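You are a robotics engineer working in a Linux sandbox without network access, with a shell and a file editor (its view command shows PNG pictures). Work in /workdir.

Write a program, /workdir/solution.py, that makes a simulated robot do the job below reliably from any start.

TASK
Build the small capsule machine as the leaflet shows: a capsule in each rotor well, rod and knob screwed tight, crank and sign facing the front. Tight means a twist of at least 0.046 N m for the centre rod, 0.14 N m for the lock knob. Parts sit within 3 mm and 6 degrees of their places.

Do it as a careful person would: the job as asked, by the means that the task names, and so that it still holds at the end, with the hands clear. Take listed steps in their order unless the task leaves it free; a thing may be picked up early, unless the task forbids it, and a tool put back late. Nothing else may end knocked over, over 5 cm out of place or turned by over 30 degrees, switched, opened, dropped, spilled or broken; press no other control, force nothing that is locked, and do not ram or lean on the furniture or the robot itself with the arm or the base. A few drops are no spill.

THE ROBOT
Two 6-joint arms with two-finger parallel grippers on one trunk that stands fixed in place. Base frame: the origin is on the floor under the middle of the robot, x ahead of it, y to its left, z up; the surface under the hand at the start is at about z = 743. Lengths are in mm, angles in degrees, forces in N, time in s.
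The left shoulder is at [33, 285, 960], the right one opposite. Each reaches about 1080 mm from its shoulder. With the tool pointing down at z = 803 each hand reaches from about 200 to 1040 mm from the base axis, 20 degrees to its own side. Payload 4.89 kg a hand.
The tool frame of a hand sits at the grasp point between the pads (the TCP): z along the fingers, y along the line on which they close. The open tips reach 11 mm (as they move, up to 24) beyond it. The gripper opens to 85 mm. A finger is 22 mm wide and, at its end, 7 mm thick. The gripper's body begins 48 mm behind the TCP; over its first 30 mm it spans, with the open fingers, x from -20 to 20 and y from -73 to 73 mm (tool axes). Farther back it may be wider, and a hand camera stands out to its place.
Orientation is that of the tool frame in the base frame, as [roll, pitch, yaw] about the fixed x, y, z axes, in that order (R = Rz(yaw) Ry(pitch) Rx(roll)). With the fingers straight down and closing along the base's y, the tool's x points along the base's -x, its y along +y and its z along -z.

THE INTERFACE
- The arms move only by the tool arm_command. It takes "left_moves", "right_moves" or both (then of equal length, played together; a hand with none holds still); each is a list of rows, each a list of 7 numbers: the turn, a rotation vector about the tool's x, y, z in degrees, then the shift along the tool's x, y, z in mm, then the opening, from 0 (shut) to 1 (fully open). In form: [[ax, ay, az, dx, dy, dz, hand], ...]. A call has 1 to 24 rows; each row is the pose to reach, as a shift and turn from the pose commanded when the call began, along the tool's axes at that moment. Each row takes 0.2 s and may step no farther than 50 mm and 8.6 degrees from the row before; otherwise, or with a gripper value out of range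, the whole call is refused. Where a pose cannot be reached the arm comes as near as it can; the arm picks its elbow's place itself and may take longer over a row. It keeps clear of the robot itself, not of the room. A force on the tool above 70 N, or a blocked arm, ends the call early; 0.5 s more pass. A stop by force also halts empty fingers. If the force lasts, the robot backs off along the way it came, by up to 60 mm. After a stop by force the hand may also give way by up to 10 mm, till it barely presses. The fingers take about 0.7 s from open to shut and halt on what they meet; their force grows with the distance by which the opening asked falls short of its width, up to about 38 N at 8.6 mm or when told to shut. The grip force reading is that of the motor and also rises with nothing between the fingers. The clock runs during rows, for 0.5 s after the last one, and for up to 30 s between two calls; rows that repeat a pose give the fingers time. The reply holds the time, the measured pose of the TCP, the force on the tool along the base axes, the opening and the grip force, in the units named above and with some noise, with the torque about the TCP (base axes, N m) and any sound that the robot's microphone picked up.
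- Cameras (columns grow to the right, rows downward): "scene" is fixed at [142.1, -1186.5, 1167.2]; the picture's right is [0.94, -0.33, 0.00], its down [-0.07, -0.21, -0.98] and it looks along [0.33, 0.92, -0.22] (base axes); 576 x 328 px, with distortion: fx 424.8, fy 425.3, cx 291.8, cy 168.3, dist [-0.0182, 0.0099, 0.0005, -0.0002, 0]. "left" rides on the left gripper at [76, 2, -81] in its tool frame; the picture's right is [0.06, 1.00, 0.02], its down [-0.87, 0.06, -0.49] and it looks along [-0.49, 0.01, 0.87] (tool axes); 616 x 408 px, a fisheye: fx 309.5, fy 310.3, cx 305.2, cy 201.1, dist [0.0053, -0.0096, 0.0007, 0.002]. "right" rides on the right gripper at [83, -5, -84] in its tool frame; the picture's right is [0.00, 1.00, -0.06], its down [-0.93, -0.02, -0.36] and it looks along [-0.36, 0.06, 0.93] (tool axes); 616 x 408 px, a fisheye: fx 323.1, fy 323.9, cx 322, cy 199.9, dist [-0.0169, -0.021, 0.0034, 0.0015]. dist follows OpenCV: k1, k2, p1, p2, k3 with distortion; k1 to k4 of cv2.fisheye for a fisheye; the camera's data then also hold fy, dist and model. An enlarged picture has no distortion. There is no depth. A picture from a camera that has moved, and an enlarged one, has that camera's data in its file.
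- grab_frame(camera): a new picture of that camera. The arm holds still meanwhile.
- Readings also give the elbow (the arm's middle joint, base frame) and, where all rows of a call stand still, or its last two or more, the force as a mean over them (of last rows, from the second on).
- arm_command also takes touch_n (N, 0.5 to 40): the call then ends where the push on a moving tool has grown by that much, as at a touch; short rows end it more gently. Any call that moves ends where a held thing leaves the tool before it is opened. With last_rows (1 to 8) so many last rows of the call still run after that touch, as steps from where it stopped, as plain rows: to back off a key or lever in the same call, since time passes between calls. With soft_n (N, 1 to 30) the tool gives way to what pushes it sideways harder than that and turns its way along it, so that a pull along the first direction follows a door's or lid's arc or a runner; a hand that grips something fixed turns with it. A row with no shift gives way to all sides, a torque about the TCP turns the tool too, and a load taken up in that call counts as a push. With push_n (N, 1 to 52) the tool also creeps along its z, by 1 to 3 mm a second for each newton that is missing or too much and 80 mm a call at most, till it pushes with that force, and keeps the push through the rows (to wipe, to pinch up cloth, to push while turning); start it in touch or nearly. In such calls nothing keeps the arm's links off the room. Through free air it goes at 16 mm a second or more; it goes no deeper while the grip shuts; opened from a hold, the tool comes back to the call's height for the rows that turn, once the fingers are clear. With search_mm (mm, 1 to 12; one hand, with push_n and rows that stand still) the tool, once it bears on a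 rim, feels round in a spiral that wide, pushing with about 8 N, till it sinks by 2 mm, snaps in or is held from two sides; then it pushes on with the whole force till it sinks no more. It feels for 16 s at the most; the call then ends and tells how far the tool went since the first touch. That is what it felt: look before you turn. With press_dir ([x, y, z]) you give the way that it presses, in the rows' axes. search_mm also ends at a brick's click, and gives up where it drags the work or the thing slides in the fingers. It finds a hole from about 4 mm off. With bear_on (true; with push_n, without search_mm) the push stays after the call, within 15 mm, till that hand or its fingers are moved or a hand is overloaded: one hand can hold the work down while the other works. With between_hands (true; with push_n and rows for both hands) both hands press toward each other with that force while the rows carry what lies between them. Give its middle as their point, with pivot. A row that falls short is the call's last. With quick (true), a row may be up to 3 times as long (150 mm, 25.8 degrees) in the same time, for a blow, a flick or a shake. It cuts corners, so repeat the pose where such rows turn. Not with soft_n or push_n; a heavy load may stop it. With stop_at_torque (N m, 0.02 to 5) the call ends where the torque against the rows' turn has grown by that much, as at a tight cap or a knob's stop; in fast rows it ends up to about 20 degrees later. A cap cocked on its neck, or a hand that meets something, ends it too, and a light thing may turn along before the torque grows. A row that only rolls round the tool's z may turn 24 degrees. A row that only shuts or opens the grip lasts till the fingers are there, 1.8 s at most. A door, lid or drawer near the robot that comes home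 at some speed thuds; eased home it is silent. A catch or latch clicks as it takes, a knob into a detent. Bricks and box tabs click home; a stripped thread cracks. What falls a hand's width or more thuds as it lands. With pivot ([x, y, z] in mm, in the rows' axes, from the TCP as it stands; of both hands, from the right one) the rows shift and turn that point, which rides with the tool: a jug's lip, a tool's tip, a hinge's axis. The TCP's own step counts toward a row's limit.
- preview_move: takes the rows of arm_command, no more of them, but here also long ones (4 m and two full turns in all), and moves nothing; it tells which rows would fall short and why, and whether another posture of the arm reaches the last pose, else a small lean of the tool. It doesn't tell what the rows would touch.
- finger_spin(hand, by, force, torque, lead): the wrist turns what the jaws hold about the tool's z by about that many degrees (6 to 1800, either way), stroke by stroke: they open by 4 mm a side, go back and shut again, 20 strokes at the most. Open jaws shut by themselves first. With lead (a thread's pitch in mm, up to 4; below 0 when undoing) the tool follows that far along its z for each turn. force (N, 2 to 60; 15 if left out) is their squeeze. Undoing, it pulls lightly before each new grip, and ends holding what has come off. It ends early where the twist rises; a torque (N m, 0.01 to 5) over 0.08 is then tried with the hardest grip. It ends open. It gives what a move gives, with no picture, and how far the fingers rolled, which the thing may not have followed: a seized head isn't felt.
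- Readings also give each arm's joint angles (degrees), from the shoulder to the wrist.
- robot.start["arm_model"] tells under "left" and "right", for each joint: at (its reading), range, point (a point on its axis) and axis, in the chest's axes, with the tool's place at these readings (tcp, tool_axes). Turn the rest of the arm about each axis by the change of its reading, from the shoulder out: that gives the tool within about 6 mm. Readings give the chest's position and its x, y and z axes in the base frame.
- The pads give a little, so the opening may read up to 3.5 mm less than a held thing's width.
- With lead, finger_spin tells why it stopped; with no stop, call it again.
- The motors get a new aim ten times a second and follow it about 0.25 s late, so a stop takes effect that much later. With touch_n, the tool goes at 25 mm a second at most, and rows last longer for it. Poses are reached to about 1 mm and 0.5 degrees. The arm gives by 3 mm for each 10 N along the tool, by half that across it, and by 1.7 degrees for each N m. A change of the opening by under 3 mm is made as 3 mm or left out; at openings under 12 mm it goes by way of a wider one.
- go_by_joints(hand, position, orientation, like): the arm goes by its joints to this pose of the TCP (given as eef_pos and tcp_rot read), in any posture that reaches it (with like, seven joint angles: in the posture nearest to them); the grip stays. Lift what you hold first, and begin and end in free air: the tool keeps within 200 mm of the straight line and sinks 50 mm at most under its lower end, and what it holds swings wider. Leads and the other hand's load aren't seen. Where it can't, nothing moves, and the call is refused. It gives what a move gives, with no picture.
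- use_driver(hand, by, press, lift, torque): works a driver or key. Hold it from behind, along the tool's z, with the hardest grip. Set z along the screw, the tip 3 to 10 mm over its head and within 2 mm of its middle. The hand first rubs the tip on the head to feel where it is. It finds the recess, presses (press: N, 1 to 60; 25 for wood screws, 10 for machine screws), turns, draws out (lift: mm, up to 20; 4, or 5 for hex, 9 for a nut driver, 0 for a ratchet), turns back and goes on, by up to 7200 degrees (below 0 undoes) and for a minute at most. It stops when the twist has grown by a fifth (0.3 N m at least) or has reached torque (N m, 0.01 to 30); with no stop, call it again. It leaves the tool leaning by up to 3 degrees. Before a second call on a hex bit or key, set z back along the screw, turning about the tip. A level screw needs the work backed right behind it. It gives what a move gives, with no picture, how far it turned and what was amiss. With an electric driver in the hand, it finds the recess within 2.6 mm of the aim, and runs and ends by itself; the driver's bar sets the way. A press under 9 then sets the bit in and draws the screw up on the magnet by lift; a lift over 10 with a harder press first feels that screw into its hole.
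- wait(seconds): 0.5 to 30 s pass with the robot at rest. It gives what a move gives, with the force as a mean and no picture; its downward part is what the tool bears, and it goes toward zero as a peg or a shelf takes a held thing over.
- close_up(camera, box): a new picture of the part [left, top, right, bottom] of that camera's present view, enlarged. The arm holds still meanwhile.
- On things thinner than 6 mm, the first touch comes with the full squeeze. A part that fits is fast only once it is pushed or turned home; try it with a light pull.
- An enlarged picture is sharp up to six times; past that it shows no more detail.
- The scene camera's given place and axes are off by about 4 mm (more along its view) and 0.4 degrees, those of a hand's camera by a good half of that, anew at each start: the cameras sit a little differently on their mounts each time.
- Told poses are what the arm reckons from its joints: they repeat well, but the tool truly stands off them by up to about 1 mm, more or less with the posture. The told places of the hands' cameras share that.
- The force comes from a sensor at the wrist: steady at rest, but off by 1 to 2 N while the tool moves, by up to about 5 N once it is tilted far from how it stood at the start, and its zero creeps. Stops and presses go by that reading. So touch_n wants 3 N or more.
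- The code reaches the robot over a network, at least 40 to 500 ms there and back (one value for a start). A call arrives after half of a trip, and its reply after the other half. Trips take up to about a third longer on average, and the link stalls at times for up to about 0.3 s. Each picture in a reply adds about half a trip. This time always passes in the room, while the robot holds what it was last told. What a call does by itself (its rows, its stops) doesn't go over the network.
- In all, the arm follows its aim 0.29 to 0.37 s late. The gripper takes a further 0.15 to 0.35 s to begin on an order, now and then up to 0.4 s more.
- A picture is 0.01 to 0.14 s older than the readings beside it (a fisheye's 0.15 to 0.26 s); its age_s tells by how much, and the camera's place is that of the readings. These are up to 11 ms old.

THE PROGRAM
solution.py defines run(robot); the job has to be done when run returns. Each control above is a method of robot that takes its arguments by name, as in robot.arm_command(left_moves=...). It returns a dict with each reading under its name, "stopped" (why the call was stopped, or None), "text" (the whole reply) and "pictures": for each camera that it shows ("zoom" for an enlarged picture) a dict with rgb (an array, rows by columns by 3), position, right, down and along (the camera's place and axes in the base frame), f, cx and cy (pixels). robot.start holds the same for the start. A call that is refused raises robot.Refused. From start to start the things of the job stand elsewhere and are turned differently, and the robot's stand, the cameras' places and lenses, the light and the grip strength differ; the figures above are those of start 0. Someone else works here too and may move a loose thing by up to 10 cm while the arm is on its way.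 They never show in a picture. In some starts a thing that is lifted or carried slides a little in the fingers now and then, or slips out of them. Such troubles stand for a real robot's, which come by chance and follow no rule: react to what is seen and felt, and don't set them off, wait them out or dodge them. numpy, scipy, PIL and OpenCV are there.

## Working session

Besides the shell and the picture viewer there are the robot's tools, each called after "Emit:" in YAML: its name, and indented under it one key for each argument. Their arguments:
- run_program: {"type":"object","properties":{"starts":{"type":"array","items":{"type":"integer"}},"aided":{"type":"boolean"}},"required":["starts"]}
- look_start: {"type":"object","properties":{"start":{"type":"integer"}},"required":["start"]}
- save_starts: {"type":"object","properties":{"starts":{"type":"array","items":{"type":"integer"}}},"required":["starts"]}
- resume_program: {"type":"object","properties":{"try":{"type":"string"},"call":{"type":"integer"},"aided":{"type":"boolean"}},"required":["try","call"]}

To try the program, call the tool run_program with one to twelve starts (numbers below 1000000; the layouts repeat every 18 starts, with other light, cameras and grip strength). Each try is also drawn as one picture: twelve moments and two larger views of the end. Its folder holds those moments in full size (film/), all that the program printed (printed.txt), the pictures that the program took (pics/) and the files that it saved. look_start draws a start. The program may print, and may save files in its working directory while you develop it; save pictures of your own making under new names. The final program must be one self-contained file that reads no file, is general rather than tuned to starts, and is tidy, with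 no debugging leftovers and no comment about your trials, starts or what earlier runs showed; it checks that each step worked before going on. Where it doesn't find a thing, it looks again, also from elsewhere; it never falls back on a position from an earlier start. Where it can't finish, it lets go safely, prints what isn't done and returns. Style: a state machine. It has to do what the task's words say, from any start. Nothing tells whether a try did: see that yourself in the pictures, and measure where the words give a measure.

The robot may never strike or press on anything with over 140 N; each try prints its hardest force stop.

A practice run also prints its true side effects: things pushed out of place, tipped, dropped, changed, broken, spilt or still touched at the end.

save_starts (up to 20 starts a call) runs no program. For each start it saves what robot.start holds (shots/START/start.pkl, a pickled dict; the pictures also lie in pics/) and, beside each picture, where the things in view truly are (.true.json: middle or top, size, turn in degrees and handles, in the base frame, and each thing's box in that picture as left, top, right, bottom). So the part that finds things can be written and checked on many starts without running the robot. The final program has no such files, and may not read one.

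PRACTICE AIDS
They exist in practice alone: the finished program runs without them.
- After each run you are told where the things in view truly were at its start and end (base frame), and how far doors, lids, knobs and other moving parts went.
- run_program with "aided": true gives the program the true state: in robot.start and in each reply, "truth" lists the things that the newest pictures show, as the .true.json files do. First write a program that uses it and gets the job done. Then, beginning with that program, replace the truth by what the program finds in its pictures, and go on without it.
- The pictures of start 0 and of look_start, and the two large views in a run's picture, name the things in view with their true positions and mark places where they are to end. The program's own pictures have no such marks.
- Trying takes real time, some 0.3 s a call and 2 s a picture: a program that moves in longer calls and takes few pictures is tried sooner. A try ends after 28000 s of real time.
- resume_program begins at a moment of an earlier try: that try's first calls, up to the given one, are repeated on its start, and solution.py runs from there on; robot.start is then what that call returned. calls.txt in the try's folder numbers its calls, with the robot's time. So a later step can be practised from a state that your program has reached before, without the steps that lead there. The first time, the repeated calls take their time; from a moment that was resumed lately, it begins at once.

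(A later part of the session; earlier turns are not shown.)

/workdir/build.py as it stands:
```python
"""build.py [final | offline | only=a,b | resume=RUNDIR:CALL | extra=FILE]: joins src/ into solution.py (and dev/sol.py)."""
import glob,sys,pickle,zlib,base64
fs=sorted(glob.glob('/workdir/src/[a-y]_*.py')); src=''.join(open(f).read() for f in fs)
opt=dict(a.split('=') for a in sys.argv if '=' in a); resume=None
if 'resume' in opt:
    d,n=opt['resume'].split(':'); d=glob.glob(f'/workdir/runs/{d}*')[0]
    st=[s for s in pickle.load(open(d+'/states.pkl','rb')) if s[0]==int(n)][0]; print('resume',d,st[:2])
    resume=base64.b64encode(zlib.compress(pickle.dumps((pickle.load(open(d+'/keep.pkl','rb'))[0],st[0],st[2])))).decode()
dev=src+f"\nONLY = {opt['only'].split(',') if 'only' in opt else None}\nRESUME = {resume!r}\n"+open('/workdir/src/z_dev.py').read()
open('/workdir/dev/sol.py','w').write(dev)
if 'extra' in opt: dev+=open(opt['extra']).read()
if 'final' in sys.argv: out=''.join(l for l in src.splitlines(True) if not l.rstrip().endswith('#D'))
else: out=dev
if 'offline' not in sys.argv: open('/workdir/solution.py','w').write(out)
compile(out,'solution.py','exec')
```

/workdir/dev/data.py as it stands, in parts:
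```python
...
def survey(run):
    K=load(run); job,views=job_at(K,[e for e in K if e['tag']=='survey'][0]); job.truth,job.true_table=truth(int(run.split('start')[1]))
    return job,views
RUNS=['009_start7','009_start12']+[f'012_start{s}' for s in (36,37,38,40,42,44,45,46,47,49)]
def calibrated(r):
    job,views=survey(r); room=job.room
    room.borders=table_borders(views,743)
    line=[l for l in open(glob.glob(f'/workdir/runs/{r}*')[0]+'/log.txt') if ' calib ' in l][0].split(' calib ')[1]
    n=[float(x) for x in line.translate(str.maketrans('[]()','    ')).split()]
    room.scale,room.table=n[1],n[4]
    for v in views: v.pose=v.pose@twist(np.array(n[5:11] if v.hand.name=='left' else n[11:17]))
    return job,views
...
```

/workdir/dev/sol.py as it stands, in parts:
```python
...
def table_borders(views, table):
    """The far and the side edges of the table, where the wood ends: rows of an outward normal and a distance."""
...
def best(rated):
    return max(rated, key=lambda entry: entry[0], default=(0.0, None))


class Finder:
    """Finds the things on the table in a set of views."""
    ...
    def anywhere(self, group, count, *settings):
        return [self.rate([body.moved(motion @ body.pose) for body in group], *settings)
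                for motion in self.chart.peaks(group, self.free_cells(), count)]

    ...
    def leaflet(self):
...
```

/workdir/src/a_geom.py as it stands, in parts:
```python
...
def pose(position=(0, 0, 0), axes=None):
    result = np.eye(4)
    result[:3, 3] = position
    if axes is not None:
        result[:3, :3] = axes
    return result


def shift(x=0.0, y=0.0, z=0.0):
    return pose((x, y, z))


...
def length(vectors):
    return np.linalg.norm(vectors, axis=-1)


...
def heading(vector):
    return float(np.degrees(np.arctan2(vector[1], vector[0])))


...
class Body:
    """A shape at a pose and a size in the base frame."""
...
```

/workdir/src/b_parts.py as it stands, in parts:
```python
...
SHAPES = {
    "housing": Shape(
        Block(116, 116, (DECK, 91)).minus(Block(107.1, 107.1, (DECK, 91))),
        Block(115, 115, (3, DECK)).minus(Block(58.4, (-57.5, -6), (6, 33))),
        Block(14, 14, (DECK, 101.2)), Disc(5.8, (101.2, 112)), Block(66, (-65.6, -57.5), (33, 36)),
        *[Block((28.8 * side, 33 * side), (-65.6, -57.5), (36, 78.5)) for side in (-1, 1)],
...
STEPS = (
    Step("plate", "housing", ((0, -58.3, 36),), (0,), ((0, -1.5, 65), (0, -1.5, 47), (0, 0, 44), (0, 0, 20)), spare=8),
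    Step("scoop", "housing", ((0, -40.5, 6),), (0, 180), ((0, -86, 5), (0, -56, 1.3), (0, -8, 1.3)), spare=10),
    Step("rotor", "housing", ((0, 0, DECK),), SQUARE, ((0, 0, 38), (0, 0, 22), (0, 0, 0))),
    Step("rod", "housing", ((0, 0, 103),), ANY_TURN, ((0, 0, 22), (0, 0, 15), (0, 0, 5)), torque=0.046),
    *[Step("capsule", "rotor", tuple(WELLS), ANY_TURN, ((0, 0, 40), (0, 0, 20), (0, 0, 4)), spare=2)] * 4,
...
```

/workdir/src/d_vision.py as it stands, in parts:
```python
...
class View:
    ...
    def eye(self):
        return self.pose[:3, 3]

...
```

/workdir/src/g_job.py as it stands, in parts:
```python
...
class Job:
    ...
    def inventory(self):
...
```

```bash
cd /workdir; cat src/g_job.py
```

```text
# ---------------------------------------------------------------- the job

class State(enum.Enum):
    SURVEY = enum.auto()
    CALIBRATE = enum.auto()
    INVENTORY = enum.auto()
    PLAN = enum.auto()
    APPROACH = enum.auto()
    GRIP = enum.auto()
    CARRY = enum.auto()
    SET_DOWN = enum.auto()
    ALIGN = enum.auto()
    INSERT = enum.auto()
    RUN_DOWN = enum.auto()
    TIGHTEN = enum.auto()
    RELEASE = enum.auto()
    PUSH_HOME = enum.auto()
    CHECK = enum.auto()
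    RECOVER = enum.auto()
    END = enum.auto()


TOLD_TABLE_HEIGHT = 743.0
MOST_VISITS = {State.SURVEY: 6, State.PLAN: 12, State.ALIGN: 12, State.RUN_DOWN: 10, State.RECOVER: 6}


def seat_pose(place, scale):
    return pose(np.array(place) * scale)


class Job:
    def __init__(self, robot):
        self.rig = Rig(robot)
        self.room = Room(self.rig.hands, TOLD_TABLE_HEIGHT)
        self.state, self.steps, self.visits = State.SURVEY, list(STEPS), collections.Counter()
        self.housing = Body(SHAPES["housing"], shift(z=TOLD_TABLE_HEIGHT), 0.96, "housing")
        self.machine = {self.housing: np.eye(4)}  # what is built so far, in the housing's frame
        self.views, self.calibrated = [], False
        self.part = self.taken_from = self.plan = self.watcher = None
        self.handlers = {
            State.SURVEY: self.survey, State.CALIBRATE: self.calibrate, State.INVENTORY: self.inventory,
            State.PLAN: self.make_plan, State.APPROACH: self.approach, State.GRIP: self.grip,
            State.CARRY: self.bring, State.SET_DOWN: self.set_down, State.ALIGN: self.align,
            State.INSERT: self.insert, State.RUN_DOWN: self.run_down, State.TIGHTEN: self.tighten,
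            State.RELEASE: self.release, State.PUSH_HOME: self.push_home, State.CHECK: self.check,
            State.RECOVER: self.recover}

    def run(self):
        while self.state is not State.END:
            mark(self)  #D
            self.visits[self.state] += 1
            if self.visits[self.state] > MOST_VISITS.get(self.state, 20):
                break
            try:
                self.state = self.handlers[self.state]()
            except Trouble as trouble:
                print(f"{self.step.part}: {trouble}")
                log('TROUBLE', trouble)  #D
                self.state = State.RECOVER
        self.finish()

    def finish(self):
        for hand in self.rig.hands:
            with contextlib.suppress(Trouble):
                self.put_back(hand)
            with contextlib.suppress(Trouble):
                self.park(hand)
        print("Not done: " + ", ".join(step.part for step in self.steps) if self.steps else "The machine is built.")

    @property
    def step(self):
        return self.steps[0]

    def loose(self, name):
        return [thing for thing in self.room.named(name) if thing not in self.machine]

    def built(self, name):
        return [body for body in self.machine if body.name == name]

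    def place_machine(self, at):
        """Stand the machine level on the table, with each part in the middle of its seat."""
        level = pose((*at[:2, 3], self.room.table)) @ turn(Z, heading(at[:3, 0]))
        for body, seat in self.machine.items():
            body.pose = level @ seat

    def landmarks(self):
        """The machine's parts that show clearly."""
        names = ("housing", "hopper", "cover") if self.built("hopper") else ("housing", "rotor")
        return [body for body in self.machine if body.name in names]

    # ------------------------------------------------------------ moving

    def travel(self, hand, goal):
        way = self.room.route(hand, goal)
        other = self.rig.other(hand)
        if (way is None or self.room.arm_gap(hand, goal) < 20) and other.load is None:
            self.go(other, self.room.route(other, self.room.parking(other)))
            self.watcher = None
            way = self.room.route(hand, goal)
        self.go(hand, way)

    def go(self, hand, way):
        if way is None:
            raise Trouble(f"no free way for the {hand.name} hand")
        stopped = self.rig.slide(hand, *[corner for corner in way for _ in range(2)], settle=1)
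        if not stopped and apart(hand.pose, way[-1])[0] > 3:
            stopped = self.rig.slide(hand, way[-1])
        if stopped or apart(hand.pose, way[-1])[0] > 3:
            raise Trouble(f"the {hand.name} hand did not arrive: {stopped}")

    def park(self, hand):
        self.travel(hand, self.room.parking(hand))

    def let_go(self, hand, rise=BACK_OFF):
        hand.load = None
        self.rig.set_jaws(hand, hand.width + 9)
        self.rig.slide(hand, hand.aim @ shift(z=-rise), step=15)

    def put_back(self, hand):
        """Put what the hand holds where it was taken, or else down where it is."""
        if hand.load is not None:
            with contextlib.suppress(Trouble):
                self.travel(hand, shift(z=LIFT) @ self.taken_from @ inverse(hand.hold))
        if hand.load is not None:
            self.rig.feel(hand, shift(z=self.room.table - hand.load.skin[:, 2].min()) @ hand.aim)
            self.let_go(hand)

    def post_watcher(self):
        """Put the other hand where its camera sees the seat from the side, out of the working arm's way."""
        plan, part = self.plan, self.part
        hand, to_tool = self.rig.other(plan.hand), inverse(plan.hold(part.scale))
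        stations = plan.stations()
        take, put = shift(z=BACK_OFF) @ part.pose @ to_tool, stations[0] @ to_tool
        busy = [take, *plan.hand.path(shift(z=100) @ take, put, 100, 45), stations[-1] @ to_tool]
        if self.step.torque:
            busy += [put @ turn(Z, angle) for angle in range(45, 360, 45)]
        target = stations[-2][:3, 3]
        own = heading(target - (put @ plan.hand.mount)[:3, 3])
        facing = heading(self.housing.pose[:3, 1])

        def cost(azimuth, dip, distance):
            behind = max(0, abs(wrap(azimuth - facing)) - 60) / 30 * (part.name in ("plate", "scoop"))
            return np.cos(np.radians(azimuth - own)) ** 2 + behind + distance / 200 + dip / 40

        post = self.room.viewpoint(hand, target, cost, (260, 320, 390, 470), (25, 35, 48), busy)
        hand.opening = FULL_WIDTH
        self.travel(hand, self.room.parking(hand) if post is None else post)
        self.watcher = None if post is None else hand

    # ------------------------------------------------------------ looking

    def look_at_machine(self, target):
        """Close-ups from both hands, with the machine laid on them in the working hand's reckoning."""
        self.place_machine(self.housing.pose)
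        hands = [self.plan.hand] + [self.watcher] * (self.watcher is not None)
        views = [self.rig.close_up(hand, target, 90) for hand in hands]
        keep(self.state.name.lower() + '_' + self.part.name, views)  #D
        landmarks, centre, things = self.landmarks(), self.housing.world((0, 0, DECK)), self.room.things
        before = self.housing.pose  #D
        for reach, angles in ((6, (-1.5, 0, 1.5)), (18, range(-39, 40, 3))):
            locks, shares = zip(*[lock_on(view, landmarks, centre, things, reach, (0,), angles) for view in views])
            for lock, share in zip(locks, shares):
                if share < 0.5:
                    lock.move_to(np.zeros(7))
                lock.spread = (1.2, 1.2, 1.2, 0.15, 0.15, 0.15) if lock is not locks[0] else ()
            if max(shares) >= 0.5:
                freedoms = [Freedom(dict.fromkeys(self.machine, pose(centre)), (20, 20, 1, 0, 0, 30)), *locks]
                share = fit(views, landmarks, freedoms, things, (1.5, 1.2, 1.0, 0.6))
                log('machine', shares, share, delta(before, self.housing.pose)[[0, 1, 2, 5]], locks[-1].value[:3])  #D
                return views, freedoms
        shot('lost_machine', views, landmarks, things)  #D
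        raise Trouble("the machine is not where it was")

    # ------------------------------------------------------------ states: finding the things

    def survey(self):
        """Look over the whole table, from other places each time, and find the machine."""
        rig, room = self.rig, self.room
        for hand in rig.hands:
            hand.opening = FULL_WIDTH
        views = self.views = [rig.frame(hand) for hand in rig.hands if room.borders is None]
        stagger = (0, -1, 1)[(self.visits[State.SURVEY] - 1) % 3]
        for ahead, aside, dip in ((820, 0.4, 60), (820, 0.9, 60), (450, 0.9, 75), (450, 0.4, 75)):
            if not self.calibrated and views:
                room.borders = table_borders(views, room.table)
            for hand in rig.hands:
                spots = [np.array([hand.base[0] + ahead + 50 * stagger, share * hand.base[1], room.table])
                         for share in np.arange(aside, 0.2, -0.1)]
                post = room.first_allowed(hand, [hand.looking(spot, 460 / np.sin(np.radians(dip)), 20 * stagger, dip)
                                                 for spot in spots])
                if post is not None:
                    self.travel(hand, post)
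                    views.append(rig.frame(hand))
        keep('survey', views)  #D
        finder, room.things = Finder(views, room), room.named("leaflet")
        if not room.things:
            rating, leaflet = finder.leaflet()
            log('leaflet', rating, room.borders[:, 3])  #D
            room.things += [leaflet] * int(rating > 0.2)
        settings = (5.0, 2.0) if self.calibrated else (8.0, 4.0, (8, 0, 0, 20, 0.04))
        rating, housing = best(finder.anywhere(self.landmarks(), 2, *settings))
        log('housing', rating, housing and (housing.pose[:3, 3], heading(housing.pose[:3, 0]), housing.scale))  #D
        if rating < 0.15:
            return State.SURVEY
        room.things += self.machine
        if not self.calibrated:
            self.housing.pose, self.housing.scale = housing.pose, housing.scale
            return State.CALIBRATE
        self.place_machine(housing.pose)
        return State.INVENTORY

    def calibrate(self):
        """Measure on the housing how the cameras sit on the hands, the kit's scale and the table's height."""
        rig, room, housing = self.rig, self.room, self.housing
        target, views = housing.world((0, 0, 70)), []
        for hand in rig.hands:
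            self.park(rig.other(hand))
            for side, steep in ((-85, 50), (0, 85), (85, 50)):
                wanted = heading(target - hand.base) + side
                post = room.viewpoint(
                    hand, target, lambda azimuth, dip, distance: (abs(azimuth - wanted) + abs(dip - steep)) / 30
                    + distance / 60, (250, 310, 380), (50, 65, 85), [rig.other(hand).pose])
                if post is not None:
                    self.travel(hand, post)
                    views.append(rig.close_up(hand, target, 95))
        keep('calib', views)  #D
        locks = {view: lock_on(view, [housing], target, (), 12, range(-20, 21, 4), (0,)) for view in views}
        views = [view for view, (_, share) in locks.items() if share > 0.55]
        log('locks', [share for _, share in locks.values()])  #D
        if any(sum(view.hand is hand for view in views) < 2 for hand in rig.hands):
            return State.SURVEY
        housing.pose = max((housing.pose @ turn(Z, angle) for angle in SQUARE),
                           key=lambda turned: merit(views, [housing.moved(turned)], ()))
        postures = [locks[view][0] for view in views]
        for posture in postures:
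            posture.spread = (0.35, 0.35, 0.35, 0.1, 0.1, 0.1)
        mounts = [Freedom({view: view.pose for view in views + self.views if view.hand is hand},
                          (2, 2, 3.5, 0.25, 0.25, 0.25)) for hand in rig.hands]
        share = fit(views, [housing], [free(housing, (9, 9, 9, 0, 0, 5, 0.04)), *mounts, *postures], (),
                    (1, 1, 1, 0.7, 0.5))
        log('calib', share, housing.scale, housing.pose[:3, 3], [m.value[:6] for m in mounts], heading(housing.pose[:3, 0]))  #D
        if share < 0.6:
            return State.SURVEY
        for hand, mount in zip(rig.hands, mounts):
            hand.mount_error = twist(mount.value)
        room.table, room.scale, self.calibrated = housing.pose[2, 3], housing.scale, True
        return State.INVENTORY

    def inventory(self):
        room, finder = self.room, Finder(self.views, self.room)
        needed = collections.Counter(["capsule holder", "sign holder"] + [step.part for step in self.steps])
        for name in ("cover", "rotor", "scoop", "guard", "capsule holder", "sign holder", "capsule", "knob",
                     "hopper", "plate", "sign", "rod"):
            if needed[name]:
                finder.add(name, needed[name])
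        audit(self)  #D
        if room.front is None:
            room.front = (room.cloud() @ room.borders[0, :3]).min()
        missing = [name for name, count in needed.items() if len(self.loose(name)) < count]
        if missing:
            print("Not seen: " + ", ".join(missing))
        look_again = not self.loose(self.step.part) or missing and self.visits[State.SURVEY] < 2
        return State.SURVEY if look_again else State.PLAN

    # ------------------------------------------------------------ states: planning

    def awkward_steps(self, place, most):
        """How many of the parts that must go in one way round would need a new grip with the housing at a place."""
        room, count = copy.copy(self.room), 0
        built = {body.name: body.moved(place @ seat) for body, seat in self.machine.items()}
        room.things = [thing for thing in room.things if thing not in self.machine] + list(built.values())
        for step in self.steps:
            part = next(iter(self.loose(step.part)), None)
            if part is not None and step.base in built and step.part not in built:
                if step.part not in ("capsule", "guard", "knob"):
                    weight = 3 if step.part in ("rod", "sign") else 1
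                    count += weight * (room.fitting(part, step, built[step.base], step.seats) is None)
                    count += 9 * (not room.can_put(part, step, built[step.base]))
                if count >= most:
                    break
                built[part.name] = part.moved(built[step.base].pose @ seat_pose(step.seats[0], part.scale))
                room.things = [built[part.name] if thing is part else thing for thing in room.things]
        return count

    def housing_move(self):
        """A plan that stands the housing where the rest of the job is handier, or None."""
        room, housing, plan = self.room, self.housing, None
        fewest = self.awkward_steps(housing.pose, 30)
        log('awkward', fewest)  #D
        for place in room.places(housing, (560, 0, room.table), 5) if fewest > 1 else ():
            move = room.shifting(housing, place)
            count = self.awkward_steps(place, fewest) if move else fewest
            if count < fewest:
                plan, fewest = move, count
                log('  better', count, place[:2, 3], heading(place[:3, 0]))  #D
                if fewest == 0:
                    break
        return plan

    def relay(self, part, base, seats):
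        """A plan that puts the part down where it can be taken anew and fitted, or None."""
        room, elsewhere = self.room, copy.copy(self.room)
        for place in room.places(part, (520, 0, room.table), 6):
            moved = part.moved(place)
            elsewhere.things = [moved if thing is part else thing for thing in room.things]
            plan = room.shifting(part, place)
            if plan and elsewhere.fitting(moved, self.step, base, seats):
                return plan
        return None

    def make_plan(self):
        step, base = self.step, self.built(self.step.base)[0]
        self.place_machine(self.housing.pose)
        taken = [base.local(body.pose[:3, 3]) for body in self.built(step.part)]
        seats = [seat for seat in step.seats if all(length(seat - other) > 10 for other in taken)]
        options = itertools.chain(
            [(self.housing, self.housing_move())] if len(self.machine) == 1 else (),
            ((part, self.room.fitting(part, step, base, seats)) for part in self.loose(step.part)),
            ((part, self.relay(part, base, seats)) for part in self.loose(step.part)))
        self.part, self.plan = next((option for option in options if option[1]), (None, None))
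        if self.plan is None:
            raise Trouble("no hand can bring it to its seat")
        log('plan', self.part.name, self.plan.hand.name, self.plan.base and 'seat', self.plan.grasp.cost, self.plan.opening, self.plan.way[-1])  #D
        return State.APPROACH

    # ------------------------------------------------------------ states: taking and carrying

    def approach(self):
        """Hover over the part and see exactly how it lies."""
        plan, part, hand, things = self.plan, self.part, self.plan.hand, self.room.things
        self.post_watcher()
        views = []
        if part.name in ("plate", "sign"):
            face = heading(part.pose[:3, 1])
            post = self.room.viewpoint(hand, part.middle, lambda azimuth, dip, distance: distance / 100 + dip / 30
                                       + 2 * np.sin(np.radians(azimuth - face)) ** 2, (200, 260), (50, 65),
                                       [self.rig.other(hand).pose])
            if post is not None:
                hand.opening = FULL_WIDTH
                self.travel(hand, post)
                views.append(self.rig.close_up(hand, part.middle, part.radius + 25))
        hand.opening = plan.opening
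        self.travel(hand, part.pose @ inverse(plan.hold(part.scale)) @ shift(z=-BACK_OFF))
        views.append(self.rig.close_up(hand, part.middle, part.radius + 25))
        keep('hover_' + part.name, views)  #D
        rating, seen = best(settle(views, [part], things, 10, 1.2, (0.7, 0, 0, 20)))
        expected, part.pose = part.pose, seen.pose
        share = fit(views[-1:], [part], [free(part, (0.3, 0.3, 0.1, 0, 0, 0.3))], things, (1, 0.7, 0.5))
        log('hover', rating, share, delta(expected, part.pose))  #D
        shot('hover_' + part.name, views, [part], things)  #D
        if rating < 0.2 or share < 0.35:
            raise Trouble(f"the {part.name} is not where it was")
        return State.GRIP if apart(expected, part.pose)[1] < 30 else State.PLAN

    def grip(self):
        rig, plan, part, hand = self.rig, self.plan, self.part, self.plan.hand
        hold, width = plan.hold(part.scale), plan.grasp.width * part.scale
        tool = part.pose @ inverse(hold)
        rig.slide(hand, tool @ shift(z=-BACK_OFF + 5), settle=0)
        rig.feel(hand, tool, step=5)
        if apart(hand.pose, tool)[0] < 2.5:
            rig.set_jaws(hand, width - 6 if part.name == "capsule" else 0)
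            log('grip', hand.width, width, delta(tool, hand.pose)[:3], hand.force)  #D
            if max(1.0, width - 3.5) < hand.width < width + 2:
                seen, self.taken_from = inverse(hand.pose) @ part.pose, part.pose
                hand.take(part, pose((seen[:3, 3] - hold[:3, 3]) * (1, 0, 1)) @ hold)
                rig.slide(hand, shift(z=LIFT) @ hand.aim, step=10, settle=0)
                return State.CARRY
            rig.set_jaws(hand, plan.opening)
        rig.slide(hand, tool @ shift(z=-BACK_OFF))
        raise Trouble(f"the fingers missed the {part.name}")

    def bring(self):
        plan, hand = self.plan, self.plan.hand
        self.travel(hand, plan.stations()[0] @ inverse(hand.hold))
        return State.ALIGN if plan.base else State.SET_DOWN

    def set_down(self):
        plan, hand = self.plan, self.plan.hand
        self.rig.feel(hand, shift(z=-0.5) @ plan.seat @ inverse(hand.hold))
        self.let_go(hand)
        self.part.pose = plan.seat
        return State.PLAN

    # ------------------------------------------------------------ states: fitting

    def align(self):
        """See how the part sits in the fingers and where its seat is, and bring it to the mouth of the seat."""
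        plan, part, hand, things = self.plan, self.part, self.plan.hand, self.room.things
        for look in range(2):
            views, freedoms = self.look_at_machine(plan.stations()[-2][:3, 3])
            before = part.pose  #D
            grip = Freedom({part: hand.pose @ shift(z=15)}, (6, 0.7, 6, 0.7, 8, 0.7))
            share = search(views, [part], grip, turns_about(Y, range(-16, 17, 2)),
                           grid(10, 1.0, hand.pose[:3, 0], hand.pose[:3, 2]), things)
            grip.spread = (6, 1.5, 6, 1.5, 8, 1.5)
            play = [free(plan.base, (0.3, 0.3, 0.2, 0, 0, 0.5))] * (plan.base is not self.housing)
            fit(views, [*self.landmarks(), part], [*freedoms, grip, *play], things, (1.5, 1.0, 0.6, 0.5))
            log('in hand', share, merit(views, [part], things), delta(before, part.pose), [p.value[[0, 1, 5]] for p in play])  #D
            shot('work_' + part.name, views, [*self.landmarks(), part], things)  #D
            hand.hold = inverse(hand.pose) @ part.pose
            if look == 0:
                self.rig.feel(hand, *[station @ inverse(hand.hold) for station in plan.stations()[:-1]], step=6)
        return State.INSERT

    def remaining(self):
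        """How far the part is from the end of its way in, and the direction of that way."""
        stations = self.plan.stations()
        inward = unit(stations[-1][:3, 3] - stations[-2][:3, 3])
        return (stations[-1][:3, 3] - self.part.pose[:3, 3]) @ inward, inward

    def insert(self):
        rig, plan, hand = self.rig, self.plan, self.plan.hand
        tools = [station @ inverse(hand.hold) for station in plan.stations()]
        rig.feel(hand, tools[-2], tools[-1], step=2.5, force=5)
        left, inward = self.remaining()
        log('insert', left, delta(plan.stations()[-1], self.part.pose)[:3], hand.force)  #D
        if left > 2:
            rig.follow(hand, [hand.aim] * 2, push_n=8, search_mm=3, press_dir=list(inward @ hand.aim[:3, :3]))
            left, inward = self.remaining()
            log('search', left, delta(plan.stations()[-1], self.part.pose), hand.force)  #D
        if left <= 2:
            return State.RUN_DOWN if self.step.torque else State.RELEASE
        rig.slide(hand, pose((tools[-2][:3, 3] - hand.aim[:3, 3]) @ inward * inward) @ hand.aim, tools[0], step=8)
        if self.visits[State.ALIGN] % 4 == 0:
            raise Trouble("it does not go in")
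        return State.ALIGN

    def run_down(self):
        """Spin the part down its thread till the twist begins to rise."""
        rig, plan, hand = self.rig, self.plan, self.plan.hand
        if hand.load is not None:
            hand.load, square = None, self.part.pose @ inverse(plan.hold(self.part.scale))
            if length((square - hand.pose)[:2, 3]) > 1.2 or apart(square, hand.pose)[1] > 1.5:
                rig.set_jaws(hand, hand.width + 6)
                rig.slide(hand, square, step=3)
        reply = rig.call("finger_spin", hand=hand.name, by=1800, force=20, torque=0.03, lead=1.0)
        hand.rest()
        hand.opening = hand.width
        return State.TIGHTEN if reply["stopped"] else State.RUN_DOWN

    def tighten(self):
        """Turn on to well above the twist that is asked for, pressing down so that the housing stays put."""
        rig, plan, hand = self.rig, self.plan, self.plan.hand
        height = (plan.base.pose @ plan.seat @ inverse(plan.hold(self.part.scale)))[2, 3] + 2
        rig.slide(hand, hand.rolled(shift(z=height - hand.aim[2, 3]) @ hand.aim, -140))
        unloaded, twists = hand.torque[2], []
        rig.set_jaws(hand, 0)
        while hand.roll(hand.aim) < 140 and (len(twists) < 8 or max(twists[-3:]) > 0.04):
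            rows = [hand.aim @ turn(Z, angle) for angle in (0, 0, 2, 4, 6, 8)]
            rig.follow(hand, rows, push_n=15)
            twists.append(hand.torque[2] - unloaded)
            log('twist', twists[-1], hand.force, hand.pose[:3, 3])  #D
            if sum(reading > 1.7 * self.step.torque + 0.05 for reading in twists[-3:]) >= 2:
                return State.RELEASE
        return State.RELEASE if np.median(twists[-5:]) > 1.2 * self.step.torque else State.RUN_DOWN

    def release(self):
        self.let_go(self.plan.hand, 100 if self.part.name in ("capsule", "guard") else BACK_OFF)
        return State.PUSH_HOME if self.part.name == "scoop" else State.CHECK

    def push_home(self):
        """Push the scoop the rest of its way with the finger tips."""
        rig, hand, housing = self.rig, self.plan.hand, self.housing
        tool = self.plan.stations()[-1] @ inverse(self.plan.hold(housing.scale))
        leaning, inward = pose(housing.world((0, -74.5, 19)), tool[:3, :3]), housing.pose[:3, 1]
        home = leaning @ shift(x=-10 * np.sign(inward @ leaning[:3, 0]), z=1 - tip_reach(20))
        hand.opening = 20
        rig.slide(hand, pose(-28 * inward) @ home @ shift(z=-40), pose(-28 * inward) @ home, step=15)
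        rig.feel(hand, pose(3 * inward) @ home, step=2, force=3)
        log('push', (hand.pose[:3, 3] - home[:3, 3]) @ inward)  #D
        rig.slide(hand, pose(-12 * inward) @ home, pose(-12 * inward) @ home @ shift(z=-BACK_OFF), step=15)
        return State.CHECK

    def check(self):
        part, plan, things = self.part, self.plan, self.room.things
        seat = self.machine[plan.base] @ plan.seat
        part.pose = self.housing.pose @ seat
        views, _ = self.look_at_machine(part.pose[:3, 3])
        part.pose = seated = self.housing.pose @ seat
        offsets = np.outer(np.arange(0, 25), -self.remaining()[1])
        share = search(views, [part], free(part, (3, 3, 3, 1, 1, 1)), [()], offsets, things)
        distance, angle = apart(seated, part.pose)
        log('SEATED', part.name, share, merit(views, [part], things), delta(seated, part.pose))  #D
        shot('check_' + part.name, views, [*self.landmarks(), part], things)  #D
        if share < 0.3:
            raise Trouble("it is not on its seat")
        if distance > 2.7 or angle > 5:
            return State.PUSH_HOME if part.name == "scoop" and self.visits[State.PUSH_HOME] < 3 else State.PLAN
        self.machine[part] = seat
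        self.steps.pop(0)
        self.visits.clear()
        if not self.steps:
            return State.END
        return State.PLAN if self.loose(self.step.part) else State.SURVEY

    def recover(self):
        for hand in self.rig.hands:
            self.put_back(hand)
        return State.SURVEY


def run(robot):
    Job(robot).run()
```

```bash
cd /workdir; cat src/z_dev.py; ls dev runs; cat dev/t_plan.py dev/data.py dev/ld.py dev/t6.py dev/ed.py dev/lg.sh
```

```text
# ======== development harness
import pickle, time, traceback
np.set_printoptions(precision=2, suppress=True, linewidth=200)
_LOG = []; _KEEP = []; _N = [0, 0.0, time.time()]; _JOB = []; _TRUTH = {}
NAMES = {'machine housing': 'housing', 'prize scoop': 'scoop', 'coin plate': 'plate', 'capsule rotor': 'rotor', 'mini capsule': 'capsule', 'rotor guard': 'guard', 'capsule hopper': 'hopper', 'hopper cover': 'cover', 'header sign': 'sign', 'centre rod': 'rod', 'lock knob': 'knob', 'slotted holder': 'sign holder', 'capsule holder': 'capsule holder', 'leaflet': 'leaflet'}
def _fmt(a):
    if isinstance(a, (float, np.floating)): return f'{a:.3f}' if abs(a) < 2 else f'{a:.1f}'
    if isinstance(a, dict): return '{' + ' '.join(f'{k}:{_fmt(v)}' for k, v in a.items()) + '}'
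    if isinstance(a, np.ndarray): return '[' + ' '.join(f'{v:.2f}' for v in a.ravel()) + ']'
    if isinstance(a, (list, tuple)): return '(' + ' '.join(map(_fmt, a)) + ')'
    return str(a)
def log(*a):
    line = f'{_N[0]:3d} {_N[1]:5.0f}s {time.time() - _N[2]:4.0f}r ' + ' '.join(map(_fmt, a))
    _LOG.append(line)
    if not _JOB: print(line)
def delta(a, b):
    d = inverse(a) @ b
    return np.r_[d[:3, 3], rotation_vector(d)]
def overlay(view, bodies, screens=()):
    im = np.ascontiguousarray(view.rgb).copy()
    for i, b in enumerate(bodies):
        for u in view.pixels(b.world(view.edges(b, screens)[:, :3])):
            cv2.circle(im, tuple(np.round(u * 16).astype(int).tolist()), 12, (255, 0, 0) if i == len(bodies) - 1 else (0, 255, 0), -1, cv2.LINE_AA, 4)
    return im[::-1, ::-1]
def shot(tag, views, bodies, screens=()):
    if _JOB: cv2.imwrite(f'o{_N[0]:03d}_{tag}.jpg', np.hstack([cv2.resize(overlay(v, bodies, screens), (616, 616)) for v in views])[..., ::-1])
def keep(tag, views):
    if not _JOB: return
    job = _JOB[0]
    _KEEP.append(dict(tag=tag, call=_N[0], views=[dict(pic={k: v for k, v in w.picture.items() if k != 'rgb'}, jpg=cv2.imencode('.jpg', w.rgb, [cv2.IMWRITE_JPEG_QUALITY, 97, cv2.IMWRITE_JPEG_SAMPLING_FACTOR, cv2.IMWRITE_JPEG_SAMPLING_FACTOR_444])[1], hand=w.hand.name, hands=w.hands_state) for w in views],
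                      things=[(t.name, t.pose.copy(), t.scale, t in job.machine, t is job.part) for t in job.room.things], table=job.room.table,
                      mounts=[h.mount_error.copy() for h in job.rig.hands], truth=_TRUTH.get('last')))
_view_init = View.__init__
def _vi(self, picture, hand, hands):
    _view_init(self, picture, hand, hands); self.picture = picture; self.hands_state = [(h.pose.copy(), h.width) for h in hands]
View.__init__ = _vi
_call = Rig.call
def _c(self, control, **kw):
    _N[0] += 1
    r = _call(self, control, **kw)
    _N[1] = r.get('clock', _N[1])
    if r.get('truth'): _TRUTH['last'] = r['truth']
    extra = [l.replace('the force on the tool changed by as much as was asked; the commanded pose now lies on the row\'s line, as far along as the tool got', 'touch') for l in r['text'].split('\n') if not l.startswith(('left_', 'right_', 'chest', 'clock', 'left joints', 'right joints', 'taken', 'head pan')) and 'of its own' not in l]
    if extra: log('   >', control, extra)
    return r
Rig.call = _c
def truth_body(t, scale):
    name = NAMES[t['name']]; shape = SHAPES[name]
    F = pose(t['centre']) @ turn(Z, t['yaw']) @ turn(X, t['tilt'])
    if name == 'leaflet':
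        return Body(shape, F @ shift(0, -t['size'][1] / 2 + 3, -t['size'][2] / 2) @ turn(X, -25), t['size'][0] / 430, name)
    mid = {'housing': (0, -3.8, 56.4), 'plate': (0, -11, 26), 'knob': (0, 0, 10.5), 'rod': (0, 0, 46.8)}.get(name, shape.middle)
    return Body(shape, F @ pose(-np.array(mid) * scale), scale, name)
def audit(job):
    log('things', ' '.join(f"{t.name.replace(' ', '_')}:{t.middle[0]:.0f},{t.middle[1]:.0f},{t.middle[2] - job.room.table:.0f}/{heading(t.pose[:3, 0]):.0f}" for t in job.room.things if t not in job.machine))
    if not _JOB: return
    ims = [cv2.resize(overlay(v, job.room.things, job.room.things), (616, 408)) for v in job.views[-8:]]
    cv2.imwrite(f'survey{_N[0]:03d}.jpg', np.vstack([np.hstack(ims[i:i + 2]) for i in range(0, len(ims) - 1, 2)])[..., ::-1])
import io
_STATES = []
def _named(job):
    d = {('shape', k): v for k, v in SHAPES.items()}; d['robot'] = job.rig.robot; d['job'] = job
    d.update({('step', i): v for i, v in enumerate(STEPS)}); d.update({('state', v.name): v for v in State})
    d.update({('grasp', k, i): g for k, v in GRASPS.items() for i, g in enumerate(v)})
    d.update({('class', k): v for k, v in globals().items() if isinstance(v, type) and v.__module__ == Job.__module__})
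    return d
def mark(job):
    log('--', job.state.name, job.steps[0].part if job.steps else '')
    if not _JOB: return
    ids = {id(v): k for k, v in _named(job).items()}; f = io.BytesIO()
    class P(pickle.Pickler):
        def persistent_id(self, o): return 'view' if isinstance(o, View) else ids.get(id(o))
    P(f).dump({k: v for k, v in job.__dict__.items() if k != 'handlers'}); _STATES.append((_N[0], job.state.name, f.getvalue()))
def restore(job, blob):
    named = _named(job)
    class U(pickle.Unpickler):
        def persistent_load(self, k): return named.get(k)
    job.__dict__.update(U(io.BytesIO(blob)).load())
def run(robot):
    if RESUME:
        import base64, zlib, types
        first, _N[0], blob = pickle.loads(zlib.decompress(base64.b64decode(RESUME)))
        start = dict(first['start'], pictures={h: dict(p, rgb=np.zeros((408, 616, 3), np.uint8)) for h, p in first['pics'].items()})
        job = Job(types.SimpleNamespace(start=start)); job.rig.robot = robot; restore(job, blob); _KEEP.append(first)
    else:
        job = Job(robot)
        _KEEP.append(dict(tag='start', start={k: v for k, v in robot.start.items() if k != 'pictures'}, pics={h: {k: v for k, v in robot.start['pictures'][h].items() if k != 'rgb'} for h in HANDS}))
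    _JOB.append(job); _N[2] = time.time()
    if ONLY is not None: job.steps = [s for s in job.steps if s.part in ONLY]
    try:
        job.run()
    except Exception:
        log(traceback.format_exc()); print(traceback.format_exc()[-300:])
    log('end; left to do:', [s.part for s in job.steps], 'cpu', time.process_time())
    open('log.txt', 'w').write('\n'.join(_LOG) + '\n')
    pickle.dump(_KEEP, open('keep.pkl', 'wb')); pickle.dump(_STATES, open('states.pkl', 'wb'))
dev:
base0.py
data.py
ed.py
ld.py
lg.sh
m1.py
m2.py
m3.py
m4.py
meas.py
mont.py
ov.py
p1.pkl
p3.pkl
sol.py
t1.py
t2.py
t3.py
t4.py
t5.py
t6.py
t7.py
t_plan.py
tab.py
x_screw.py
x_survey.py

runs:
002_start1
003_start1
004_start1
006_start1
007_start1
008_start12
008_start7
009_start12
009_start7
010_start12
011_start12
012_start36
012_start37
012_start38
012_start39
012_start40
012_start41
012_start42
012_start44
012_start45
012_start46
012_start47
012_start49
from sol import *
import tab,sys
class R:
    Refused=Exception
def world(s):
    r=R(); r.start=pickle.load(open(f'/workdir/shots/{s}/start.pkl','rb'))
    job=Job(r); T={}
    for k in [s,s+18]+{0:[180000],1:[900001]}.get(s,[]):
        th=tab.truth(k)
        for n in set(t['name'] for t in th):
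            if n not in T: T[n]=[t for t in th if t['name']==n]
    H=T['machine housing'][0]; job.room.table=H['foot_top_z'][0]
    job.room.things=[truth_body(t,H['size'][0]/116) for v in T.values() for t in v]
    job.housing=job.room.named('housing')[0]; job.machine={job.housing:np.eye(4)}; job.room.scale=job.housing.scale
    return job
if __name__=='__main__':
  import sol; sol.log=lambda *a:None
  for s in map(int,sys.argv[1:]):
    job=world(s); out=[]; t=time.time(); room=job.room
    room.borders=table_borders([View(job.rig.robot.start['pictures'][h.name],h,job.rig.hands) for h in job.rig.hands],743); room.front=(room.cloud()@room.borders[0,:3]).min()
    while job.steps and len(out)<25:
        st=job.step
        try: job.make_plan()
        except Trouble: out.append(st.part.upper()+'!'); break
        p=job.plan
        if p.base is None: job.part.pose=p.seat; out.append(f'[{job.part.name}:{p.hand.name[0]}>{p.seat[0,3]:.0f},{p.seat[1,3]:.0f}/{heading(p.seat[:3,0]):.0f}]'); continue
        out.append(f"{st.part[:2]}:{p.hand.name[0]}"); job.machine[job.part]=job.machine[p.base]@p.seat; job.steps.pop(0)
    print(s,' '.join(out),round(time.time()-t),flush=True)
"""Datasets: start(s) -> job, views (2 start views, truth things in job.truth); survey(run) -> same with survey views."""
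from ld import *
import t_plan,os
_W={}
def truth(s):
    l=s%18
    if l not in _W: j=t_plan.world(l); _W[l]=(j.room.things,j.room.table)
    return [b.moved(b.pose) for b in _W[l][0]],_W[l][1]
def start(s):
    r=R(); r.start=pickle.load(open(f'/workdir/shots/{s}/start.pkl','rb')); job=Job(r)
    job.truth,job.true_table=truth(s)
    return job,[View(r.start['pictures'][h.name],h,job.rig.hands) for h in job.rig.hands]
def survey(run):
    K=load(run); job,views=job_at(K,[e for e in K if e['tag']=='survey'][0]); job.truth,job.true_table=truth(int(run.split('start')[1]))
    return job,views
RUNS=['009_start7','009_start12']+[f'012_start{s}' for s in (36,37,38,40,42,44,45,46,47,49)]
def calibrated(r):
    job,views=survey(r); room=job.room
    room.borders=table_borders(views,743)
    line=[l for l in open(glob.glob(f'/workdir/runs/{r}*')[0]+'/log.txt') if ' calib ' in l][0].split(' calib ')[1]
    n=[float(x) for x in line.translate(str.maketrans('[]()','    ')).split()]
    room.scale,room.table=n[1],n[4]
    for v in views: v.pose=v.pose@twist(np.array(n[5:11] if v.hand.name=='left' else n[11:17]))
    return job,views
def crop(v,b,half=45,size=250,others=()):
    c=v.pixels(b.middle); k=size/(2*half); M=np.array([[k,0,size/2-k*c[0]],[0,k,size/2-k*c[1]]])
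    im=cv2.warpAffine(v.rgb,M,(size,size),flags=cv2.INTER_CUBIC)
    for x,col in [(b,(255,0,0))]+[(o,(0,255,0)) for o in others]:
        for u in v.pixels(x.world(v.edges(x)[::2,:3]))*k+M[:,2]: cv2.circle(im,tuple(int(a) for a in u),1,col,-1)
    return im
"""Rebuild a Job from a run's keep.pkl."""
from sol import *
import glob
class R:
    Refused=Exception
def load(run):
    d=glob.glob(f'/workdir/runs/{run}*')[0]
    return pickle.load(open(d+'/keep.pkl','rb'))
def job_at(K,e):
    r=R(); s=K[0]
    r.start=dict(s['start']); r.start['pictures']={h:dict(p,rgb=np.zeros((408,616,3),np.uint8) if 'shape' not in p else np.zeros(p['shape'],np.uint8)) for h,p in s['pics'].items()}
    job=Job(r); job.room.table=e['table']; job.room.things=[]; job.machine={}
    for n,p,sc,m,ispart in e['things']:
        b=Body(SHAPES[n],p.copy(),sc,n); job.room.things.append(b)
        if n=='housing': job.housing=b
        if m: job.machine[b]=None
        if ispart: job.part=b
    job.machine={b:inverse(job.housing.pose)@b.pose for b in sorted(job.machine or [job.housing],key=lambda b:b.name!='housing')}
    for h,m in zip(job.rig.hands,e['mounts']): h.mount_error=m
    views=[]
    for v in e['views']:
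        for h,(p,w) in zip(job.rig.hands,v['hands']): h.pose=h.aim=p; h.width=h.opening=w
        views.append(View(dict(v['pic'],rgb=cv2.imdecode(v['jpg'],1)),job.rig.hands[HANDS.index(v['hand'])],job.rig.hands))
    return job,views
def state_at(run,call,name=None):
    d=glob.glob(f'/workdir/runs/{run}*')[0]; K=load(run); job,_=job_at(K,dict(table=743,things=[],mounts=[],views=[]))
    st=[s for s in pickle.load(open(d+'/states.pkl','rb')) if s[0]<=call and name in (None,s[1])][-1]; restore(job,st[2]); return job,K
from data import *
import sys,sol
if '-v' not in sys.argv: sol.log=lambda *a:None
for r in [a for a in sys.argv[1:] if a!='-v'] or RUNS:
    job,views=survey(r); room=job.room; t=time.time()
    room.borders=table_borders(views,743)
    line=[l for l in open(glob.glob(f'/workdir/runs/{r}*')[0]+'/log.txt') if ' calib ' in l][0].split(' calib ')[1]
    n=[float(x) for x in line.translate(str.maketrans('[]()','    ')).split()]
    room.scale,room.table=n[1],n[4]
    if r=='009_start7': room.scale,room.table=.922,737.5
    for v in views: v.pose=v.pose@twist(np.array(n[5:11] if v.hand.name=='left' else n[11:17]))
    F=Finder(views,room); out=[]
    def rep(m,b):
        T=[x for x in job.truth if x.name==b.name]; room.things.append(b)
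        if not T: out.append(f'{b.name[:3]} {m:.2f}?'); return
        x=min(T,key=lambda x:length(x.middle-b.middle)); sym={'housing':360,'cover':360,'plate':360,'leaflet':360,'rotor':90,'hopper':90,'knob':1,'guard':1,'rod':1,'capsule':1}.get(b.name,180)
        da=(heading(b.pose[:3,0])-heading(x.pose[:3,0])+sym/2)%sym-sym/2; d=length(x.middle-b.middle)
        out.append(b.name[0]+b.name[-1]+f'{100*m:.0f}'+(f'!({d:.0f},{da:.0f})' if d>4 or abs(da)>4 else ''))
    rep(*F.leaflet())
    for name in ('housing','cover','rotor','scoop','guard','capsule holder','sign holder','capsule','rod','sign','knob','hopper','plate'):
        for m,b in F.find(name,4 if name=='capsule' else 1): rep(m,b)
    print(r[4:],room.borders[:,3],' '.join(out),f'{time.time()-t:.0f}s',flush=True)
for l in (0,1,2):
    T,_=truth(l); H=[b for b in T if b.name=='capsule holder'][0]; S=[b for b in T if b.name=='sign holder'][0]
    if '-v' in sys.argv: print(H.scale,[H.local(b.pose[:3,3]) for b in T if b.name in('rod','capsule')],[S.local(b.pose[:3,3]) for b in T if b.name=='sign'],[t['size'] for t in t_plan.tab.truth(l) if 'holder' in t['name']])
def sub(f,a,b,n=1):
    f='/workdir/src/'+[x for x in __import__('os').listdir('/workdir/src') if x.startswith(f)][0]
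    s=open(f).read(); assert a in s,(f,a); open(f,'w').write(s.replace(a,b,n))
#!/bin/bash
# lg.sh RUN FROM TO : compact log
awk -v a=${2:-0} -v b=${3:-9999} '$1+0>=a && $1+0<=b' /workdir/runs/$1*/log.txt | grep -v "r -- " | sed -E 's/^ *([0-9]+) +[0-9]+s +[0-9]+r +/\1 /; s/-0\.00/0/g; s/0\.00/0/g; s/(0\.[0-9][0-9])0/\1/g; s/([ :\[-])0\./\1./g' | cut -c1-${4:-200}
```

```bash
cd /workdir; python3 build.py; cd dev; cat > t6.py <<'EOF'
from data import *
import sys,sol
if '-v' not in sys.argv: sol.log=lambda *a:None
sol.audit=lambda j:None
def cmp(job,b):
    T=[x for x in job.truth if x.name==b.name]
    if not T: return f'{b.name[:3]}?'
    x=min(T,key=lambda x:length(x.middle-b.middle)); sym={'housing':360,'cover':360,'plate':360,'leaflet':360,'rotor':90,'hopper':90,'knob':1,'guard':1,'rod':1,'capsule':1,'sign':360}.get(b.name,180)
    da=(heading(b.pose[:3,0])-heading(x.pose[:3,0])+sym/2)%sym-sym/2; d=length(x.middle-b.middle)
    return (b.name[0]+b.name[-1]+f'!({d:.0f},{da:.0f})' if d>4 or abs(da)>4 else '')
if __name__=='__main__':
  for r in [a for a in sys.argv[1:] if a!='-v'] or RUNS:
    t=time.time(); out=[]
    job,views=survey(r); room=job.room; room.things=[]; room.table=743; room.borders=table_borders(views,743)
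    job.housing=Body(SHAPES["housing"], shift(z=743), 0.96, "housing"); job.machine={job.housing:np.eye(4)}
    F=Finder(views,room); m,leaf=F.leaflet(); out.append(f'leaf{m:.2f}'+(cmp(job,leaf) if leaf else 'NONE')); room.things+=[leaf]*int(m>.2)
    m,H=best(F.anywhere([job.housing],2,8.0,4.0,(8,0,0,20,0.04))); out.append(f'hou{m:.2f}'+cmp(job,H)+f' {H.scale:.3f} z{H.pose[2,3]:.0f}')
    things=room.things
    job,views=calibrated(r); room=job.room
    if r=='009_start7': room.scale,room.table=.922,737.5
    out.append(f'({room.scale:.3f} {room.table:.0f})')
    job.housing=[x for x in job.truth if x.name=='housing'][0]; job.machine={job.housing:np.eye(4)}
    room.things=things+[job.housing]; job.views=views; job.steps=list(STEPS)
    job.inventory()
    out+=[cmp(job,b) for b in room.things[2:]]
    print(r[4:],room.borders[:,3],' '.join(filter(None,out)),len(room.things),f'{time.time()-t:.0f}s',flush=True)
EOF
export OMP_NUM_THREADS=1
python3 t6.py 009_start7 009_start12 012_start36 012_start37 012_start38 012_start40 > /tmp/a.txt 2>&1 &
python3 t6.py 012_start42 012_start44 012_start45 012_start46 012_start47 012_start49 > /tmp/b.txt 2>&1; wait; cat /tmp/a.txt /tmp/b.txt
```

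```text
Not seen: capsule holder, scoop, rotor, capsule, knob
start7 [1055.  760.  520.] leaf0.27lea? hou0.51 0.938 z740 (0.922 738) rd!(315,-0) 9 34s
start12 [1120.  545. 1230.] leaf0.53lt!(16,0) hou0.54hg!(4,-0) 0.977 z737 (0.981 735) 17 41s
start36 [1035.  690.  615.] leaf0.57 hou0.59 0.932 z744 (0.934 743) 17 38s
start37 [1060.  575. 1050.] leaf0.51lt!(6,0) hou0.49hg!(5,-1) 0.968 z742 (0.983 739) pe!(5,-1) 17 45s
start38 [1055.  745.  535.] leaf0.48lea? hou0.43hg!(4,0) 0.958 z736 (0.942 733) pe!(13,-0) 17 40s
start40 [1050.  645.  665.] leaf0.46lea? hou0.52 0.942 z748 (0.945 745) 17 38s
start42 [1005.  590.  700.] leaf0.49 hou0.54 0.945 z735 (0.933 737) rr!(2,4) pe!(10,-1) 17 40s
start44 [1040.  595.  695.] leaf0.48lt!(9,0) hou0.60hg!(6,-0) 0.981 z745 (0.995 738) sig? 17 39s
start45 [1185.  640.  635.] leaf0.57lea? hou0.42hg!(9,-0) 0.933 z744 (0.942 734) pe!(7,-0) 17 37s
start46 [1165.  865.  495.] leaf0.67lea? hou0.44hg!(6,0) 0.960 z744 (0.952 749) 17 42s
start47 [1115.  635.  675.] leaf0.56lea? hou0.53hg!(5,0) 0.940 z751 (0.944 747) 17 39s
start49 [1040.  655.  635.] leaf0.52lea? hou0.41hg!(7,0) 0.966 z741 (0.963 739) 17 36s
```

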